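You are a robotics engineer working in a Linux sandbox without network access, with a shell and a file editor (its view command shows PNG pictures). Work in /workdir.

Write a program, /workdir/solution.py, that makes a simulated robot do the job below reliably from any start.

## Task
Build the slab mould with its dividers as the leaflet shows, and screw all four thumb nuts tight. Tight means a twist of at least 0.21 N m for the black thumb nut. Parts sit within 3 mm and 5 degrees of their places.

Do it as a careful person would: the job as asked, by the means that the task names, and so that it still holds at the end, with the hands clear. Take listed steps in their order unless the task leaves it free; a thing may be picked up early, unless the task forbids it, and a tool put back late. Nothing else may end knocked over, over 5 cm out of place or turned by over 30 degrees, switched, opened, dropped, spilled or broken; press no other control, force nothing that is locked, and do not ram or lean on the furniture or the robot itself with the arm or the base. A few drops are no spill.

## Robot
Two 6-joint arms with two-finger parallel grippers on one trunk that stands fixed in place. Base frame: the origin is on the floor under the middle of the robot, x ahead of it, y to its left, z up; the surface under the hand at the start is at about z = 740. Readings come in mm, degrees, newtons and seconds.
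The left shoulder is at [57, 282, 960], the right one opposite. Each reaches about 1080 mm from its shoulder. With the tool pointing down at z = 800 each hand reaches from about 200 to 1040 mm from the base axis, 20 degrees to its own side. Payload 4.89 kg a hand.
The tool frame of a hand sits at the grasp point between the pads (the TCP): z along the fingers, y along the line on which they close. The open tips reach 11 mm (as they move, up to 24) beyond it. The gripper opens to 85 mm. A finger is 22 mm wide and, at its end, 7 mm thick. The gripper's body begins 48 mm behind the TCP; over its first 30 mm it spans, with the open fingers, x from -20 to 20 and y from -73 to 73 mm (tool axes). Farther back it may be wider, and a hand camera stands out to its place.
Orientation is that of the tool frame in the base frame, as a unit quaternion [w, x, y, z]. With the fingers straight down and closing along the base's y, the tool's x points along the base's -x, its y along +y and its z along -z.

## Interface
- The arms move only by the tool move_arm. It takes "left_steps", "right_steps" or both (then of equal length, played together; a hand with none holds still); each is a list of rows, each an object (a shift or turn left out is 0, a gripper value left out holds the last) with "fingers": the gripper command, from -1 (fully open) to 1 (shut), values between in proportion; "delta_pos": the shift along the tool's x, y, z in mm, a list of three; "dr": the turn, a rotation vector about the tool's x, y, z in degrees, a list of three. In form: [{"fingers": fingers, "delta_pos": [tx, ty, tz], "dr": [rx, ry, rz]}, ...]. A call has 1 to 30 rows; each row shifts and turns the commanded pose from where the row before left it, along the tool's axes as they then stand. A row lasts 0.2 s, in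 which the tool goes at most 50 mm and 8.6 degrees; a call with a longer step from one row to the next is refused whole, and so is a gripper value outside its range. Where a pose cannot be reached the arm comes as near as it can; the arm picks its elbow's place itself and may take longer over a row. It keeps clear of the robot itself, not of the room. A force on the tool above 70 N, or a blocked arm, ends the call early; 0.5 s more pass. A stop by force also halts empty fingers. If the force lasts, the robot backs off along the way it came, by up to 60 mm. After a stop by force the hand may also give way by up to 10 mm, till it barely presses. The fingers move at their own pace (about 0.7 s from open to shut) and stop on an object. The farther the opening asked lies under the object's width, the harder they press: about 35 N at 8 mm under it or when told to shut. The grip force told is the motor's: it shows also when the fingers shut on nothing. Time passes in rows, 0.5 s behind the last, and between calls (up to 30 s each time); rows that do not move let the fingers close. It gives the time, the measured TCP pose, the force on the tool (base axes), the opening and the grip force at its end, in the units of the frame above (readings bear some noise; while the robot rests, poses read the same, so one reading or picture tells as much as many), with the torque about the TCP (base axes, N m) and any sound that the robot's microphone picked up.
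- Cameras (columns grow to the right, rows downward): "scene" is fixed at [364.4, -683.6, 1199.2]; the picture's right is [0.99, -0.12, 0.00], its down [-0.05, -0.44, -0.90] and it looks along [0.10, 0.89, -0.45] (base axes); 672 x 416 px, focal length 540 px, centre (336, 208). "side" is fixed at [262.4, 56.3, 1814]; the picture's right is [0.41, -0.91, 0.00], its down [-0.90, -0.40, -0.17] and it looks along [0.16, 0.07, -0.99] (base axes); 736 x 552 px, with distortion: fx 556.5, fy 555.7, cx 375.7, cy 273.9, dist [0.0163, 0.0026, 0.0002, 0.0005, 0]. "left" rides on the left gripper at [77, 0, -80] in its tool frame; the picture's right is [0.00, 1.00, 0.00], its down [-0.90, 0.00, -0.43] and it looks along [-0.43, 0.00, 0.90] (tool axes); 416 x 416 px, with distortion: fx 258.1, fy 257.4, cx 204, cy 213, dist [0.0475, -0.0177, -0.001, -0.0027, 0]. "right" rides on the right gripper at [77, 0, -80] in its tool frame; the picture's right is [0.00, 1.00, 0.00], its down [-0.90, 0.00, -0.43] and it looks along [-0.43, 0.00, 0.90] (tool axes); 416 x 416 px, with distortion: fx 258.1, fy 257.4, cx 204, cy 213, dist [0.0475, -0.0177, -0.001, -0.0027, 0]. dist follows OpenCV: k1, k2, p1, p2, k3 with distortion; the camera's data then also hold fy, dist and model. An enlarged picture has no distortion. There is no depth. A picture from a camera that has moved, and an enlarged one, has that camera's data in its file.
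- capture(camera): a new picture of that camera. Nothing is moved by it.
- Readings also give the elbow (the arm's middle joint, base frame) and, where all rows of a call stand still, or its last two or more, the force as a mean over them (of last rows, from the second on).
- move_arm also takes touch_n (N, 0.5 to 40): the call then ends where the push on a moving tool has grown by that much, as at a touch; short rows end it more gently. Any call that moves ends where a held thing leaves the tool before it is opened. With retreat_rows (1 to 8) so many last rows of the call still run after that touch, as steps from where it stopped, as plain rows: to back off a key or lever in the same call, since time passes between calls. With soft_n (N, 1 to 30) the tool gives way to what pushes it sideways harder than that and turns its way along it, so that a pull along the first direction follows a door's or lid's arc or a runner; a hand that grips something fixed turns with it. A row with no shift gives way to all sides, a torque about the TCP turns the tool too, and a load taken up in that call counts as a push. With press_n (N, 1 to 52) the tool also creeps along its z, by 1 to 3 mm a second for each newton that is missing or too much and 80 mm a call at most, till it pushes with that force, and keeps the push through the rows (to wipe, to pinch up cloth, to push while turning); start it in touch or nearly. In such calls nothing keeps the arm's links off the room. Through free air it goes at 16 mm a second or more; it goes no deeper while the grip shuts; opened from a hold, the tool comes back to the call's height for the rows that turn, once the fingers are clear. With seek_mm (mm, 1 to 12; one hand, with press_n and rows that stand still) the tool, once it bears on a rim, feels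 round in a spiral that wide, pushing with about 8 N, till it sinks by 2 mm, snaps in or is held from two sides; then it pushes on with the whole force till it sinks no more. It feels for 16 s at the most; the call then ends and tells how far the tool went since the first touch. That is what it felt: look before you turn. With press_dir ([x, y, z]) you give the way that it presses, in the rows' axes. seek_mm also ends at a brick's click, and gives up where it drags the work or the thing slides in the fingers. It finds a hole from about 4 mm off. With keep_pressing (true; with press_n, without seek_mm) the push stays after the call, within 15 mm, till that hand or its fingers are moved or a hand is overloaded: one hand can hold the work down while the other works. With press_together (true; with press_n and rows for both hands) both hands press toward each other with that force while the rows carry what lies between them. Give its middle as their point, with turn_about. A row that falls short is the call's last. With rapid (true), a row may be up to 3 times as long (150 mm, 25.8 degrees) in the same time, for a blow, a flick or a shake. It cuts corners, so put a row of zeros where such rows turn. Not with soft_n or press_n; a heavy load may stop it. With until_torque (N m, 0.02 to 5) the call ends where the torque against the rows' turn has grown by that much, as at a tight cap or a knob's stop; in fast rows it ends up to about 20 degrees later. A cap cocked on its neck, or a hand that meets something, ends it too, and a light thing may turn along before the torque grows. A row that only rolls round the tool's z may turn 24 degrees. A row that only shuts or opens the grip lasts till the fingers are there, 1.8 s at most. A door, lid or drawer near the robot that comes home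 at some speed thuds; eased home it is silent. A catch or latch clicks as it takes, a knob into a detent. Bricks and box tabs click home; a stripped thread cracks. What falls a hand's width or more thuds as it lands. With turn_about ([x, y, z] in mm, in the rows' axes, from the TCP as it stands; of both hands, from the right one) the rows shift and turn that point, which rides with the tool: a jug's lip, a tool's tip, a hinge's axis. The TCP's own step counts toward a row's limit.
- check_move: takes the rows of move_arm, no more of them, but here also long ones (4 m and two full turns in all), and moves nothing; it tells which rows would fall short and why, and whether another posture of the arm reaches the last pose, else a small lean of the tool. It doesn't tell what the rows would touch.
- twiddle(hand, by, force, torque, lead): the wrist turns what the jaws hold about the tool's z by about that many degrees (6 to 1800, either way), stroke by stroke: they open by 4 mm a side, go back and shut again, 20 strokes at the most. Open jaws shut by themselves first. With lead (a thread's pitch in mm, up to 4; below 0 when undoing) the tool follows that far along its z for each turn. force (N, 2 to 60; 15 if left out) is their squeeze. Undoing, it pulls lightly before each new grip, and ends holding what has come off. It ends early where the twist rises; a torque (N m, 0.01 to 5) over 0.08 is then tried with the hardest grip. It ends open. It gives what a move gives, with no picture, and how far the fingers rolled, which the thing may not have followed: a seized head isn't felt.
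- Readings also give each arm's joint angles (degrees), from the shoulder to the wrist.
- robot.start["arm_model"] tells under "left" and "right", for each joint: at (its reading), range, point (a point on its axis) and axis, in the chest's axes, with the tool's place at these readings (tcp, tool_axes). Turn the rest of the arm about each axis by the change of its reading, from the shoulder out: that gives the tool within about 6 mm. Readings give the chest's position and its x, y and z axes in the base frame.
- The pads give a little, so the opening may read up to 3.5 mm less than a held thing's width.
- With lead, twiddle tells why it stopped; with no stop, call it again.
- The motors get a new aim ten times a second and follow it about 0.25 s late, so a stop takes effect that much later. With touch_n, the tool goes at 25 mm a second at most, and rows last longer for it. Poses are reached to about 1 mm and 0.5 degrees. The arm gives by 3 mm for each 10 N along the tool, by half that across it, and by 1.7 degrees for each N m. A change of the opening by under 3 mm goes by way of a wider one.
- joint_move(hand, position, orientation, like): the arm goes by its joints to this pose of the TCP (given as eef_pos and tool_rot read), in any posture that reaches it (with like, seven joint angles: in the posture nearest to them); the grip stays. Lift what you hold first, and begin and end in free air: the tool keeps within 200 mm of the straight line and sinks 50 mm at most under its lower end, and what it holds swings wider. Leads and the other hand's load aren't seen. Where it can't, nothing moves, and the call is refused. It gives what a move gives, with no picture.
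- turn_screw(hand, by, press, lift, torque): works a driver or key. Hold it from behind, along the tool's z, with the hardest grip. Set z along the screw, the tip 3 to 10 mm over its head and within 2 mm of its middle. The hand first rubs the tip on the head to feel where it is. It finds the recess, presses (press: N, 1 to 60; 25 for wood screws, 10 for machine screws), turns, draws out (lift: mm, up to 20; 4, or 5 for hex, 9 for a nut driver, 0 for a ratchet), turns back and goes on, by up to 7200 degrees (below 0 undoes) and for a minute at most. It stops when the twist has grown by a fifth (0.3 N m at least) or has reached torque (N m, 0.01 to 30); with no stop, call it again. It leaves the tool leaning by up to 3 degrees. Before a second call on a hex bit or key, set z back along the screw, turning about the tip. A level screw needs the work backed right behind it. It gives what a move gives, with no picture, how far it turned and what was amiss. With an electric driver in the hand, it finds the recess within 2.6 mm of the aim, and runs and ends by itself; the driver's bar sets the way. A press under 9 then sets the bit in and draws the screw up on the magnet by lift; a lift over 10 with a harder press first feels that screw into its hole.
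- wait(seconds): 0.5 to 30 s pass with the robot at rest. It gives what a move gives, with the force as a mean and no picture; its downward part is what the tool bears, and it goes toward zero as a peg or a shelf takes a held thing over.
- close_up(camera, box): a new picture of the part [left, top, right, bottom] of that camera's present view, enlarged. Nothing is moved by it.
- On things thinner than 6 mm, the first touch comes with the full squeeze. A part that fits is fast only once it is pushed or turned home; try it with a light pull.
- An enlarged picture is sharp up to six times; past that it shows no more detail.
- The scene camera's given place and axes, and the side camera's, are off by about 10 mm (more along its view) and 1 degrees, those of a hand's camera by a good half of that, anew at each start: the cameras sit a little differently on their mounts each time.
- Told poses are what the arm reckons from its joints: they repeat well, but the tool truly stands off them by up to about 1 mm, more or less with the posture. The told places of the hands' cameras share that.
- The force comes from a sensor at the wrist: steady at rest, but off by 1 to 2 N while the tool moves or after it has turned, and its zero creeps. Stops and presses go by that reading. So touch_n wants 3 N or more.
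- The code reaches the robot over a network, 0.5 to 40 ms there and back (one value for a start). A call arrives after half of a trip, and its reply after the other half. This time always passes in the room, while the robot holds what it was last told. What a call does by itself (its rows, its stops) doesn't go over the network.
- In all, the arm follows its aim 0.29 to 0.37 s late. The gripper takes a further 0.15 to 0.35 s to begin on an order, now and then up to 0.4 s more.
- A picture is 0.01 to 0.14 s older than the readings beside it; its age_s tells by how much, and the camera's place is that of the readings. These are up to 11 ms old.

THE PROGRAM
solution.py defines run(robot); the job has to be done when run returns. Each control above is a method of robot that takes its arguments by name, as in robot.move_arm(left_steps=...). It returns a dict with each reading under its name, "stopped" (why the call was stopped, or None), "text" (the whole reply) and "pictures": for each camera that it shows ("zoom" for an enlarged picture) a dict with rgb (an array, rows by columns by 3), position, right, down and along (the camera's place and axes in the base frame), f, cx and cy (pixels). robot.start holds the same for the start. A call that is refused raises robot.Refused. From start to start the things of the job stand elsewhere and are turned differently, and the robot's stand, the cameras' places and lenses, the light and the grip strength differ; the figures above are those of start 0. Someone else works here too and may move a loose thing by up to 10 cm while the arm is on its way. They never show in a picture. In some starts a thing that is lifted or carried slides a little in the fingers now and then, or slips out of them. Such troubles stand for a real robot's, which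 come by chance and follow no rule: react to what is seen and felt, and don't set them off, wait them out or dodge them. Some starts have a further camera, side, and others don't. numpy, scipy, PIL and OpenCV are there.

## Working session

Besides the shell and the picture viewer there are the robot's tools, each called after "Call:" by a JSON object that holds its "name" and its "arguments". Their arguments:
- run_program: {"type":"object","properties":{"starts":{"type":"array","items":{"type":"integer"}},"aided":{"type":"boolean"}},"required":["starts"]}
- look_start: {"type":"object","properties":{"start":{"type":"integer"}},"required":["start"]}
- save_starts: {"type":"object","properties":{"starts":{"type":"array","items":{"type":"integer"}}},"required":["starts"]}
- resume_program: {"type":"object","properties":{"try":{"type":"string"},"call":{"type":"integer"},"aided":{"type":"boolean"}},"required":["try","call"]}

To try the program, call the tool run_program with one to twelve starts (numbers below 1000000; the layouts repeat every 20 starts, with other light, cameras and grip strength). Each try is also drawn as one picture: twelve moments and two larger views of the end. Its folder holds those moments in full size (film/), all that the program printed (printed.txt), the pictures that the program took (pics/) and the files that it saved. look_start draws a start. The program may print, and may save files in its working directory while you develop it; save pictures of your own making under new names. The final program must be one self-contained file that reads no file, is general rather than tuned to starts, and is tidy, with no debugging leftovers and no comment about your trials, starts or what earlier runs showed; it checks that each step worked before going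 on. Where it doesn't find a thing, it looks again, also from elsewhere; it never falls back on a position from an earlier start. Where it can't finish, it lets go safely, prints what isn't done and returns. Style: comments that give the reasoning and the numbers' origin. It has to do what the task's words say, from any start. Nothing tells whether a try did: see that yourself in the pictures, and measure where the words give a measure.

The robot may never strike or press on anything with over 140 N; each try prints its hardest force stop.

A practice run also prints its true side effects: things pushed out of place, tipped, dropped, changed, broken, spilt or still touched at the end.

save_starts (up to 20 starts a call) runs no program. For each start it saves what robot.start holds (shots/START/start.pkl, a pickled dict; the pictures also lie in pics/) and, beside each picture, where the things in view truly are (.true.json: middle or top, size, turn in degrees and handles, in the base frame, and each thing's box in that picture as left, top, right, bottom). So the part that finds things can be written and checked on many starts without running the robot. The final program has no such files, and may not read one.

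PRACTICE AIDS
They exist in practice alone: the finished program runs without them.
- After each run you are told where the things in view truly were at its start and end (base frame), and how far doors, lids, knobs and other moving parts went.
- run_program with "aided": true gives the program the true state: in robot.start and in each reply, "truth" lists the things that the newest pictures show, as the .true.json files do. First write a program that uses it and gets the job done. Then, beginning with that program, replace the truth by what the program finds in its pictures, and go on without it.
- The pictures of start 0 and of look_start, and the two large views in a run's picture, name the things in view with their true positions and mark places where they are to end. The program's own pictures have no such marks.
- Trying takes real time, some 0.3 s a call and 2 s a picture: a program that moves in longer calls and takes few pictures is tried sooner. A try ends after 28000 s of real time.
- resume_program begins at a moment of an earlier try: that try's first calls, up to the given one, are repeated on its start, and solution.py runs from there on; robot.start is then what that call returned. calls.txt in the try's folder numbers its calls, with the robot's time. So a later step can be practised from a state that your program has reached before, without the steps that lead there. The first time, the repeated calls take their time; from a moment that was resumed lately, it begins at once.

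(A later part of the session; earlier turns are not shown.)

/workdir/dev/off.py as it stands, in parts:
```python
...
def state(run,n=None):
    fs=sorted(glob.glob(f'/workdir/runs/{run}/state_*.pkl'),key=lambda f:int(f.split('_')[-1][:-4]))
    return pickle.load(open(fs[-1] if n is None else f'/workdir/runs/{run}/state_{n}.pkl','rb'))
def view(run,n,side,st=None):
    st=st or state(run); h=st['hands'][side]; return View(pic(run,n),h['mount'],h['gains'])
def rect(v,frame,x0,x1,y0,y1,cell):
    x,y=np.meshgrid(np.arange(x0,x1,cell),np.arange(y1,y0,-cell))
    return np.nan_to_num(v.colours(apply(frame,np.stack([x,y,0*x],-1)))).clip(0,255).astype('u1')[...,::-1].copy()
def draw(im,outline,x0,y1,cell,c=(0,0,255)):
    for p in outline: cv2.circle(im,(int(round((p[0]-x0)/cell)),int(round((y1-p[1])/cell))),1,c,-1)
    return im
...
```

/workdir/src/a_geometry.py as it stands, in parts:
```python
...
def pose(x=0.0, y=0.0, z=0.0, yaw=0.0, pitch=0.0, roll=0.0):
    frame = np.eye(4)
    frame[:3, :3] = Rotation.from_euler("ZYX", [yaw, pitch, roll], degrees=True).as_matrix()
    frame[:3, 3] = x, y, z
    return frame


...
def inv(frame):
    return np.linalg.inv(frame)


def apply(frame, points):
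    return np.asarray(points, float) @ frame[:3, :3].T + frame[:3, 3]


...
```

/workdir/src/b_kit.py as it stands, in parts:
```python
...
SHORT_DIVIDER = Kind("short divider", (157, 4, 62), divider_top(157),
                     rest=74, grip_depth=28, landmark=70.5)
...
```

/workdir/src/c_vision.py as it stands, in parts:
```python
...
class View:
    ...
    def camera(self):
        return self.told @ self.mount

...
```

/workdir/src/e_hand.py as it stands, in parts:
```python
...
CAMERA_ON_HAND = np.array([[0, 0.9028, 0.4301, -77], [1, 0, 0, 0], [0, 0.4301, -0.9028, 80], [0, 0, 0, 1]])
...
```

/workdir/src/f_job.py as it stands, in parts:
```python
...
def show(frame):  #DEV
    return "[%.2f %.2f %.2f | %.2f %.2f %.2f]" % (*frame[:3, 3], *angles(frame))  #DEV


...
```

```bash
cd /workdir && cat dev/harness.py dev/build.sh dev/log.sh dev/off.py dev/tile.py dev/summ.py; ls runs; ls runs/015_start2 runs/015_start2/pics | head -60; head -c 3000 runs/015_start2/log.txt
```

```text
# ============ DEV harness: counts calls, saves state, resumes
import pickle, os, traceback, json as _json
class _Counting:
    def __init__(self, robot, n=0):
        self._r, self.n, self.start, self.Refused = robot, n, robot.start, robot.Refused
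    def __getattr__(self, name):
        f = getattr(self._r, name)
        def call(**kw):
            self.n += 1
            r = f(**kw)
            if name == "twiddle" or _CFG.get("verbose"):
                if name != "close_up": note("   [%d] %s" % (self.n, name), r["text"][:600].replace("\n", " | "))
            return r
        return call
_CFG = _json.load(open("/workdir/dev/cfg.json"))
def _pack(o):
    if isinstance(o, View):
        return ("View", dict(o.__dict__, rgb=o.rgb.astype(np.float16)))
    return o
def _save(job):
    kinds = {k.name: v for k, v in job.guesses.items()}
    hands = {h.side: {k: v for k, v in h.__dict__.items() if k not in ("robot", "reply")} for h in (job.left, job.right)}
    rest = {k: v for k, v in job.__dict__.items() if k not in ("robot", "left", "right", "active", "guesses", "overview", "steps")}
    st = dict(hands=hands, guesses=kinds, overview=[_pack(v)[1] for v in job.overview], rest=rest, active=job.active.side,
              n=job.robot.n, start={k: job.robot.start[k] for k in ("arm_model", "chest position")},
              lens={s: {k: v for k, v in job.robot.start["pictures"][s].items() if k != "rgb"} for s in ("left", "right")})
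    pickle.dump(st, open("state_%d.pkl" % job.robot.n, "wb"))
    note("#### saved at call", job.robot.n, "done", len(job.done), "t", job.active.reply["time"])
def _load(robot, path):
    st = pickle.load(open(path, "rb"))
    robot.n = st["n"]
    first = dict(robot.start); first.update(st["start"]); first["pictures"] = st["lens"]
    r = robot._r.wait(seconds=0.5); robot.n += 1
    for k, v in r.items():
        if k != "pictures": first.setdefault(k, v)
    robot.start = first
    job = Job(robot)
    for h in (job.left, job.right):
        h.__dict__.update(st["hands"][h.side])
    job.__dict__.update(st["rest"]); job.active = getattr(job, st["active"])
    names = {k.name: k for k in (LONG_WALL, SHORT_WALL, LONG_DIVIDER, SHORT_DIVIDER, BATTEN, NUT)}
    job.guesses = {names[k]: v for k, v in st["guesses"].items()}
    for d in st["overview"]:
        v = View.__new__(View); v.__dict__.update(d); v.rgb = v.rgb.astype(np.float32); job.overview.append(v)
    return job
_place_one = Job.place_one
def _wrapped(self, *a):
    if _CFG.get("save", True): _save(self)
    if len(self.done) >= _CFG.get("stop_after", 99): raise SystemExit
    return _place_one(self, *a)
Job.place_one = _wrapped
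_log = []
def note(*w):
    _log.append(" ".join(str(x) for x in w)); open("log.txt", "a").write(_log[-1] + "\n")
def run(robot):
    robot = _Counting(robot)
    try:
        job = _load(robot, _CFG["resume"]) if _CFG.get("resume") else Job(robot)
        if _CFG.get("exec"):
            exec(open(_CFG["exec"]).read(), dict(globals(), job=job, robot=robot))
        else:
            job.work()
    except SystemExit:
        pass
    except Exception:
        note(traceback.format_exc()); print(traceback.format_exc()[-250:])
#!/bin/bash
# dev/build.sh [extra.py]  -> solution.py with DEV lines
cd /workdir; cat src/[a-z]_*.py $1 > solution.py; python3 -m py_compile solution.py && rm -rf __pycache__
#!/bin/bash
# dev/log.sh RUNDIRGLOB [from-pattern]
for d in /workdir/runs/$1; do echo "##### $d"; grep -v -e '^  File' -e '^    [a-z~^]' -e '^stopped: stopped in row.*as much as was asked' $d/log.txt | sed -n "/${2:-.}/,\$p" | cut -c1-${W:-170} | sed 's/ 0.00 0.00\]/]/g; s/along/al/g; s/across/ac/g'; done
"""offline helpers"""
import json,pickle,glob,sys,os
exec(open('/workdir/solution.py').read().split('# ============ DEV harness')[0])
from PIL import Image
def pic(run,n,cam='zoom'):
    p=f'/workdir/runs/{run}/pics/{n:03d}_{cam}'
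    d=json.load(open(p+'.json')); d['rgb']=np.array(Image.open(p+'.png').convert('RGB')); return d
def state(run,n=None):
    fs=sorted(glob.glob(f'/workdir/runs/{run}/state_*.pkl'),key=lambda f:int(f.split('_')[-1][:-4]))
    return pickle.load(open(fs[-1] if n is None else f'/workdir/runs/{run}/state_{n}.pkl','rb'))
def view(run,n,side,st=None):
    st=st or state(run); h=st['hands'][side]; return View(pic(run,n),h['mount'],h['gains'])
def rect(v,frame,x0,x1,y0,y1,cell):
    x,y=np.meshgrid(np.arange(x0,x1,cell),np.arange(y1,y0,-cell))
    return np.nan_to_num(v.colours(apply(frame,np.stack([x,y,0*x],-1)))).clip(0,255).astype('u1')[...,::-1].copy()
def draw(im,outline,x0,y1,cell,c=(0,0,255)):
    for p in outline: cv2.circle(im,(int(round((p[0]-x0)/cell)),int(round((y1-p[1])/cell))),1,c,-1)
    return im
def resid(views,F,kind,reach=2.0):
    for v in views:
        e=Edges(v,F,kind.outline,kind,reach)
        if not len(e.outline): continue
        o,c=e.peaks(); R=e.outline; out=[]
        keys=sorted({(round(r[0],1),int(r[3])) for r in R if abs(r[3])>0.999})
        for x,n in keys:
            m=(np.abs(R[:,0]-x)<0.06)&(R[:,3]*n>0.999)&c
            if m.sum()>3: out.append(f"{x}{'+' if n>0 else '-'}:{x+n*np.median(o[m]):.2f}")
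        print('  cam',np.round(apply(inv(F),v.camera[:3,3])),' '.join(out))
import sys,cv2,numpy as np
out=sys.argv[1]; cols=int(sys.argv[2]); size=int(sys.argv[3])
ims=[]
for f in sys.argv[4:]:
    im=cv2.imread(f); s=size/max(im.shape[:2]); im=cv2.resize(im,None,fx=s,fy=s,interpolation=cv2.INTER_CUBIC if s>1 else cv2.INTER_AREA)
    cv2.putText(im,f.split('/')[-1][:-4],(3,14),0,0.45,(0,255,255),1)
    ims.append(im)
H=max(i.shape[0] for i in ims);W=max(i.shape[1] for i in ims)
ims=[cv2.copyMakeBorder(i,0,H-i.shape[0],0,W-i.shape[1],0) for i in ims]
while len(ims)%cols: ims.append(np.zeros_like(ims[0]))
cv2.imwrite(out,np.vstack([np.hstack(ims[i:i+cols]) for i in range(0,len(ims),cols)]))
import json,glob,pickle,numpy as np
for s in range(20):
    st=pickle.load(open(f'shots/{s}/start.pkl','rb'))
    th={}
    for f in glob.glob(f'shots/{s}/pics/*.true.json'):
        for t in json.load(open(f))['things']:
            th[(t['name'],tuple(t['centre']))]=t
    print('== start',s,list(st['pictures']),'chest',st['chest position'],st['chest axes'][0],'L',st['left_eef_pos'],st['left_tool_rot'],'R',st['right_eef_pos'],st['right_tool_rot'])
    for k in sorted(th):
        t=th[k]; print('   ',t['name'],t['centre'],t['size'],t['yaw'],t['tilt'], {a:b for a,b in t.items() if a not in('name','centre','size','yaw','tilt','box','foot_top_z')} or '')
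002_start0
003_start0
004_start0
005_start0
006_start0
007_start0
008_start10
008_start2
008_start7
008_start9
009_start0
009_start2
010_start0
010_start2
011_start2
012_start0
012_start2
013_start0
014_start0
015_start2
runs/015_start2:
calls.txt
film
film.png
log.txt
pics
printed.txt
solution.py
state_404.pkl

runs/015_start2/pics:
446_zoom.json
446_zoom.png
449_zoom.json
449_zoom.png
450_zoom.json
450_zoom.png
451_zoom.json
451_zoom.png
453_zoom.json
453_zoom.png
458_zoom.json
458_zoom.png
461_zoom.json
461_zoom.png
463_zoom.json
463_zoom.png
466_zoom.json
466_zoom.png
467_zoom.json
467_zoom.png
#### saved at call 404 done 6 t 485.8
guesses short divider [(0.77, '[664.00 -120.00 815.39 | 173.00 0.00 0.00]'), (0.71, '[658.00 -156.00 815.39 | 173.00 0.00 0.00]'), (0.7, '[652.00 -230.00 815.39 | 173.00 0.00 0.00]'), (0.57, '[652.00 -192.00 815.39 | 173.00 0.00 0.00]')]
inspect short divider [664.00 -120.00 815.39 | 173.00 0.00 0.00] -> [663.50 -122.00 815.39 | 173.00 0.00 0.00]
  fits [666.42 -121.61 815.39 | 173.28 0.00 0.00] along 0.50 across 1.00 g -0.07
== short divider 1 right t 492.8
  sight [0.18 -0.08 -0.00 | 0.03 0.00 0.00] 1.00 0.95 g 0.54  gap 16.8
  align 1 0.38
  sight [-0.03 -0.83 0.00 | -0.06 0.00 0.00] 1.00 0.89 g 0.32  gap 3.9
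  in hand [-4.28 0.83 4.96 | 179.98 0.33 -0.27]
  sight [-0.13 -0.08 0.00 | 0.05 0.00 0.00] 1.00 0.90 g 0.45  gap 3.9
  guide [659.56 88.85 820.39 | 81.17 0.00 0.00] along 0.56 across 0.66 g -0.04
  guide off [-0.94  1.78  0.  ]
  guide [606.41 96.77 820.39 | 81.17 0.00 0.00] along 0.50 across 0.66 g -0.04
  guide off [-0.68  1.45  0.  ]
  sight [2.00 0.71 -0.00 | -0.14 0.00 0.00] 1.00 0.95 g -0.15  gap 3.9
  align 3 0.47
  down [-0.58 0.04 59.49 | -0.09 -0.13 -0.09] [-0.7 -0.2  0.7] [ 0.03 -0.1   0.01]
  down [-0.48 0.17 57.30 | -0.09 -0.13 -0.09] [-0.6 -0.1  1. ] [ 0.01 -0.08  0.01]
  down [-0.44 -0.02 55.09 | -0.09 -0.13 -0.09] [ 0.   0.  -0.1] [-0.    0.03  0.03]
  down [-0.66 0.16 53.09 | -0.09 -0.13 -0.09] [-0.2  0.4  0.7] [-0.04  0.01  0.02]
  down [-0.53 0.09 50.99 | -0.09 -0.13 -0.09] [-0.2  0.1  0.8] [ 0.   -0.01 -0.  ]
  down [-0.32 0.13 48.70 | -0.09 -0.13 -0.09] [-0.1 -0.   0.2] [0.01 0.02 0.  ]
  down [-0.41 0.12 46.80 | -0.09 -0.13 -0.09] [-0.1 -0.   0.4] [-0.    0.01  0.  ]
  down [-0.47 -0.08 45.19 | 0.03 0.32 -0.24] [-0.5 -0.5  2.9] [0.   0.1  0.03]
  shift 0.8 0.0 0.0
stopped: stopped in row 5 (right hand): the force on the tool changed by as much as was asked; the commanded pose now lies on the row's line, as far along as the tool got
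  down [-0.65 -0.10 41.89 | -0.09 -0.13 -0.09] [ 0.2 -0.3  0.3] [0.03 0.05 0.02]
stopped: stopped in row 5 (right hand): the force on the tool changed by as much as was asked; the commanded pose now lies on the row's line, as far along as the tool got
  down [-0.69 -0.18 35.39 | -0.09 0.34 -0.01] [0.2 0.1 0.2] [-0.    0.02  0.02]
stopped: stopped in row 3 (right hand): the force on the tool changed by as much as was asked; the commanded pose now lies on the row's line, as far along as the tool got
  down [-0.40 -0.03 34.29 | -0.09 0.22 0.00] [-0.1 -0.   0.9] [ 0.02 -0.03  0.  ]
stopped: stopped in row 3 (right hand): the force on the tool changed by as much as was asked; the commanded pose now lies on the row's line, as far along as the tool got
  down [-0.73 0.12 34.39 | -0.09 0.22 0.00] [-0.3  0.2  0.7] [-0.03 -0.08 -0.  ]
stopped: stopped in row 3 (right hand): the force on the tool changed by as much as was asked; the commanded pose now lies on the row's line, as far along as the tool got
  down [-0.77 -0.29 34.39 | -0.09 0.22 0.00] [0.4 0.7 0.8] 
```

View /workdir/start0/pics/000_scene.png

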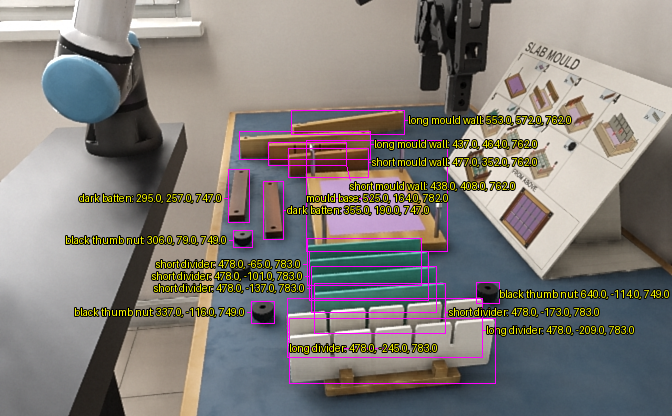

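```bash
cd /workdir && python3 dev/tile.py view/a.png 5 380 runs/015_start2/pics/*.png && cat runs/015_start2/calls.txt | sed -n '403,480p' | cut -c1-120 | head -70
```

```text
403 485.8 s close_up
404 486.8 s wait
405 492.8 s move_arm
406 492.8 s close_up
407 493.4 s close_up
408 493.4 s close_up
409 496.6 s move_arm
410 496.6 s close_up
411 497.9 s move_arm
412 499.3 s move_arm
413 501.5 s move_arm
414 502.9 s move_arm
415 502.9 s close_up
416 504.4 s move_arm
417 506.8 s move_arm
418 506.8 s close_up
419 509.4 s move_arm
420 509.4 s close_up
421 511.4 s move_arm
422 511.4 s close_up
423 511.5 s close_up
424 514.4 s move_arm
425 515.2 s move_arm
426 516.4 s move_arm
427 517.9 s move_arm
428 519.3 s move_arm
429 520.7 s move_arm
430 521.5 s move_arm
431 522.7 s move_arm
432 524.1 s move_arm
433 525.5 s move_arm
434 526.9 s move_arm
435 528.3 s move_arm
436 529.7 s move_arm
437 531.1 s move_arm
438 532.5 s move_arm
439 534.0 s move_arm
440 535.4 s move_arm
441 536.9 s move_arm
442 538.1 s move_arm
443 539.7 s move_arm
444 540.9 s move_arm
445 542.1 s move_arm
446 543.3 s move_arm
447 544.4 s move_arm
448 545.6 s move_arm
449 546.6 s move_arm
450 547.9 s move_arm
451 548.9 s move_arm
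452 550.1 s move_arm
453 551.2 s move_arm
454 552.4 s move_arm
455 553.5 s move_arm
456 554.8 s move_arm
457 555.8 s move_arm
458 557.0 s move_arm
459 558.1 s move_arm
460 559.4 s move_arm
461 560.4 s move_arm
462 561.6 s move_arm
463 562.7 s move_arm
464 563.9 s move_arm
465 565.0 s move_arm
466 566.5 s move_arm
467 567.5 s move_arm
468 568.7 s move_arm
469 569.8 s move_arm
470 571.0 s move_arm
471 572.1 s move_arm
472 573.4 s move_arm
```

View /workdir/view/a.png

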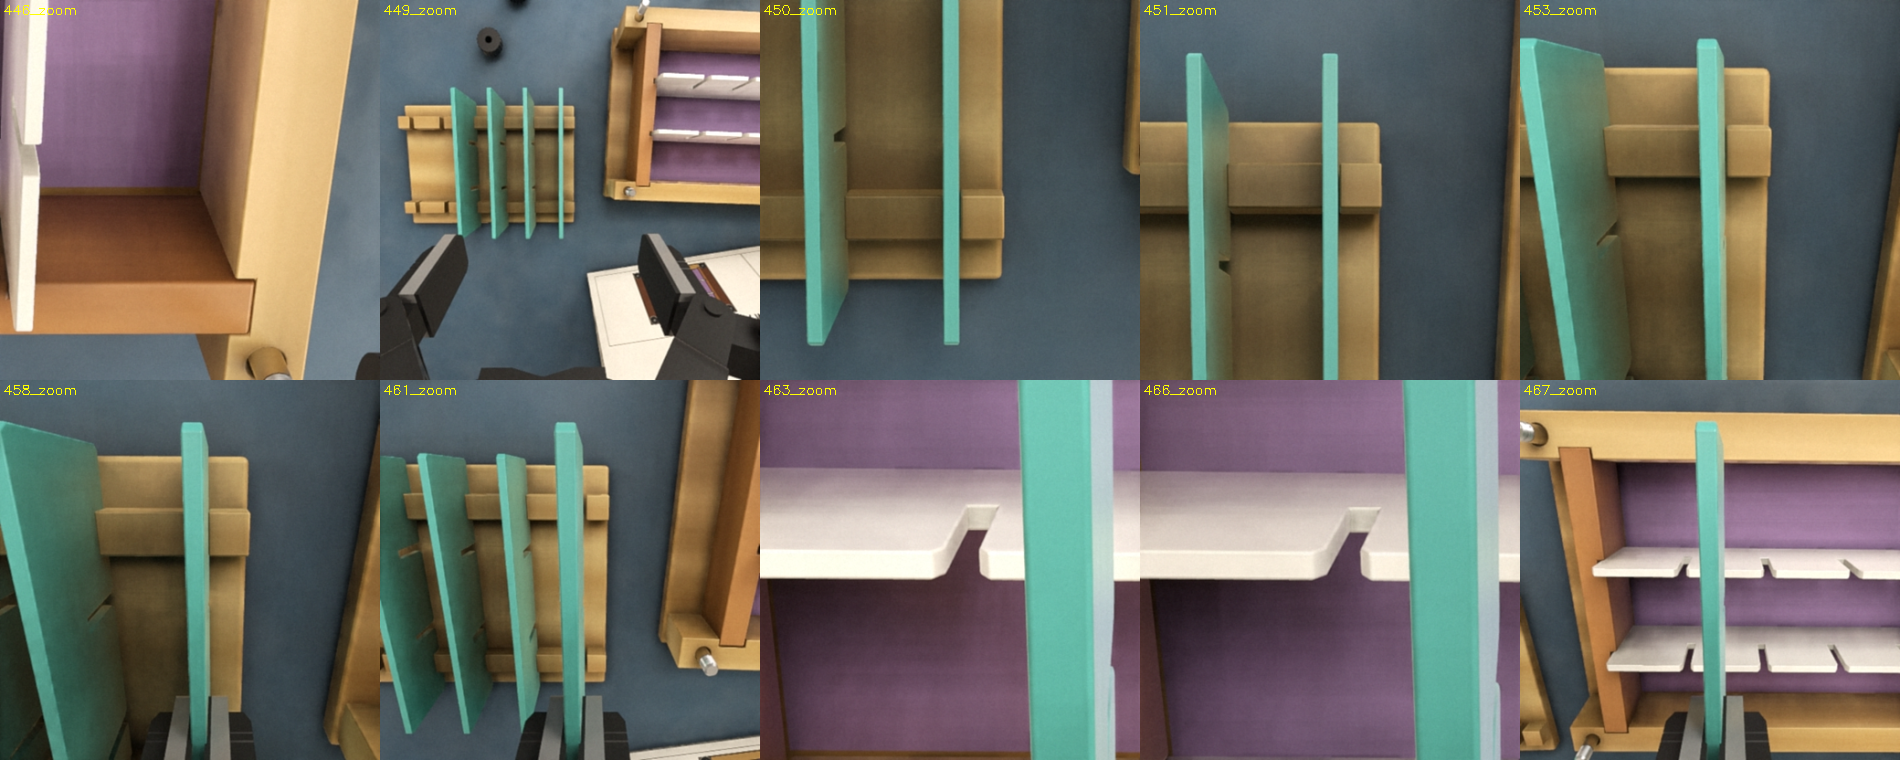

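```bash
cd /workdir && cat > /tmp/a.py <<'EOF'
exec(open('/workdir/dev/off.py').read())
run='015_start2'; st=state(run)
print(show(st['hands']['right']['mount']))
ims=[]
for n in (458,461,467):
    v=view(run,n,'right',st)
    hand=v.told@inv(CAMERA_ON_HAND)
    F=hand@pose(-4.28,0,4.96,180,0.33,-0.27)
    im=rect(v,F,60,85,-10,10,0.04)
    im=draw(im,SHORT_DIVIDER.outline,60,10,0.04)
    ims.append(im)
    print(n,np.round(apply(inv(F),v.camera[:3,3]),1), v.focal)
cv2.imwrite('view/a.png',np.hstack(ims))
EOF
python3 /tmp/a.py
```

```text
[4.99 4.16 -3.14 | -0.07 0.56 0.28]
458 [69.9 -5.4 80. ] 422.2
461 [69.9 -5.4 80. ] 422.0
467 [69.9 -5.4 80. ] 423.6
```

View /workdir/view/a.png

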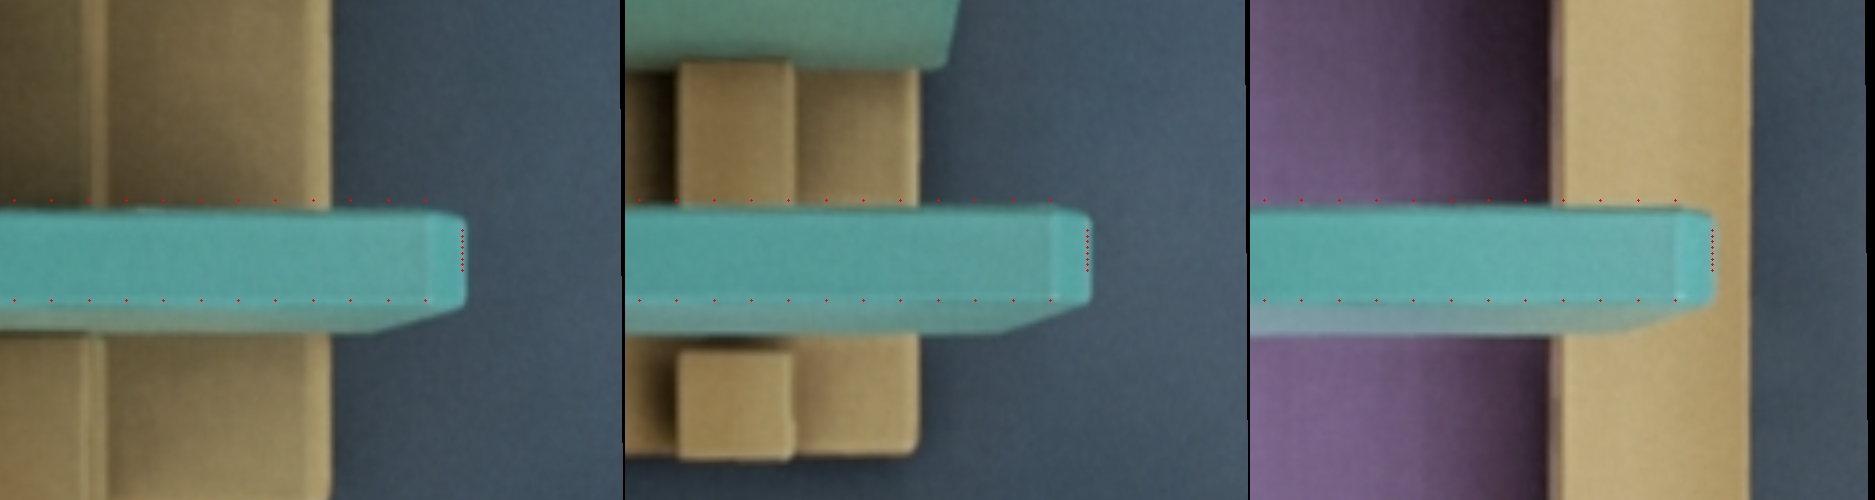

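```bash
cd /workdir && grep -h -e "in hand" -e "^== " -e "^calib" runs/01[0-5]*/log.txt | cut -c1-150; sed -n '/== far long wall/,/== near long/p' runs/012_start2/log.txt | cut -c1-160 | head -50
```

```text
calib [-6.81 0.58 9.93 | -0.54 0.37 -0.30] [523.76 163.79 755.67 | 89.02 0.00 0.00] 0.069
calib [1.40 5.48 2.41 | -0.61 -0.03 0.08] [524.62 164.72 757.53 | 88.98 0.00 0.00] 0.111
== far long wall left t 119.9
  gripped [552.13 571.94 784.17 | 15.71 0.00 0.00] along 1.00 across 1.00 g -0.24 in hand [30.22 0.03 8.08 | 0.04 0.26 -0.05]
calib [2.23 -1.55 -5.90 | -0.16 0.11 -0.36] [632.86 91.78 757.12 | 81.22 0.00 0.00] 0.069
calib [5.06 4.22 -3.24 | 0.02 0.54 0.28] [633.35 91.20 758.50 | 81.07 0.00 0.00] 0.097
== far long wall left t 121.4
  gripped [710.99 520.80 785.62 | -9.15 0.00 0.00] along 1.00 across 1.00 g -0.20 in hand [29.86 0.38 7.63 | -0.02 0.10 0.01]
calib [-6.65 0.80 9.79 | -0.22 0.26 -0.28] [523.84 163.80 755.87 | 88.68 0.00 0.00] 0.077
calib [1.88 6.20 2.32 | -0.44 -0.15 0.18] [524.70 164.76 757.62 | 88.78 0.00 0.00] 0.098
== far long wall left t 138.7
  gripped [552.26 571.95 784.37 | 15.27 0.00 0.00] along 1.00 across 1.00 g -0.20 in hand [30.26 -0.44 8.17 | -0.35 0.05 -0.06]
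calib [2.04 -1.67 -5.85 | -0.16 0.14 -0.37] [632.86 91.79 757.06 | 81.22 0.00 0.00] 0.069
calib [4.99 4.16 -3.14 | -0.07 0.56 0.28] [633.46 91.18 758.39 | 81.17 0.00 0.00] 0.074
== far long wall left t 141.3
  gripped [711.35 521.90 785.56 | -9.30 0.00 0.00] along 0.68 across 1.00 g -0.23 in hand [30.29 0.21 8.10 | -0.26 0.03 -0.13]
== near long wall left t 201.0
  gripped [696.70 397.69 785.56 | 179.14 0.00 0.00] along 0.59 across 1.00 g -0.25 in hand [30.61 0.22 8.89 | 179.98 -0.09 -0.20]
== right short wall left t 260.8
  gripped [463.58 449.46 785.56 | 70.58 0.00 0.00] along 0.88 across 0.94 g -0.11 in hand [1.97 0.29 8.73 | 0.21 0.02 0.10]
== left short wall left t 312.0
  gripped [611.09 305.57 785.56 | -175.91 0.00 0.00] along 1.00 across 1.00 g -0.16 in hand [2.36 0.33 8.29 | -179.87 -0.19 -0.04]
== far long divider right t 369.8
  gripped [642.94 -299.42 815.89 | 173.23 0.00 0.00] along 0.94 across 0.98 g -0.07 in hand [0.34 0.41 3.60 | -179.91 -0.14 0.18]
== near long divider right t 429.3
  gripped [647.20 -264.08 815.89 | 173.22 0.00 0.00] along 0.72 across 0.88 g -0.08 in hand [-0.64 0.36 3.47 | -179.95 -0.09 0.13]
== short divider 1 right t 491.5
  gripped [552.35 571.55 784.37 | 15.36 0.00 0.00] along 1.00 across 1.00 g -0.18 in hand [30.09 -0.35 7.92 | -0.25 0.13 -0.10]
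  gripped [552.21 571.47 783.87 | 15.36 0.00 0.00] along 1.00 across 1.00 g -0.13 in hand [30.62 -0.26 8.24 | -0.11 0.01 -0.01]
== short divider 1 right t 492.8
  in hand [-4.28 0.83 4.96 | 179.98 0.33 -0.27]
== far long wall left t 141.3
  hover [711.02 520.59 785.56 | -9.16 0.00 0.00] along 1.00 across 1.00 g -0.21 moved [-0.32 0.24 0.00 | 0.01 0.00 0.00]
  align 2 0.55
  gap 20.0 force [ 0.2 -0.3  0.8]
  gripped [711.35 521.90 785.56 | -9.30 0.00 0.00] along 0.68 across 1.00 g -0.23 in hand [30.29 0.21 8.10 | -0.26 0.03 -0.13]
  loose [30.18 0.23 6.31 | -0.21 -0.02 -0.13]
  held change [-0.37 -0.01 0.33 | 0.05 -0.26 0.00] 1.00 1.00 gap 20.0
   stud score 0.81 contrast 0.97 spread 4.1
  guide off [0.3 0.8 0. ]
   stud score 0.76 contrast 0.91 spread 3.6
  guide off [0.4 0.9 0. ]
  span 0.1 turn 0.02
  held change [-0.60 -0.61 -2.26 | -0.21 -0.65 0.00] 1.00 0.95 gap 20.0
  align 5 0.28
  probe 0 2 [-0.46 -0.03 65.46 | -0.05 -0.21 -0.03] [-0.2 -0.  -0.3] [ 0.02 -0.06 -0.02]
  probe 0 4 [-0.34 -0.21 63.36 | -0.05 -0.21 -0.03] [-0.3  0.4 -0.4] [-0.07 -0.04  0.  ]
  probe 0 7 [-0.53 -0.25 60.46 | -0.05 -0.21 -0.03] [-0.  -0.5 -0.8] [ 0.05 -0.   -0.01]
stopped: stopped in row 5 (left hand): the force on the tool changed by as much as was asked; the commanded pose now lies on the row's line, as far along as the
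  down True [-0.35 0.26 1.16 | -0.05 -0.21 -0.03] [-5.2  0.8 -0.8] [-0.14 -0.65 -0.02]
  held change [0.51 -0.68 -4.48 | -0.17 1.79 -0.01] 0.84 0.99 gap 20.0
  mould [632.69 91.51 757.06 | 81.22 0.00 0.00] along 1.00 across 1.00 g -0.03
  placed [0.48 0.49 -0.25 | 0.05 0.00 0.00] 1.0 0.5866141732283464
#### saved at call 186 done 1 t 196.1
inspect long wall [696.00 398.00 785.56 | 0.00 0.00 0.00] -> [695.50 397.50 785.56 | 0.00 0.00 0.00]
  fits [696.81 397.03 785.56 | -0.80 0.00 0.00] along 0.62 across 0.95 g -0.19 [696.83 397.02 785.56 | 179.20 0.00 0.00] along 0.86 across 1.00 g -0.19
== near long wall left t 201.0
```

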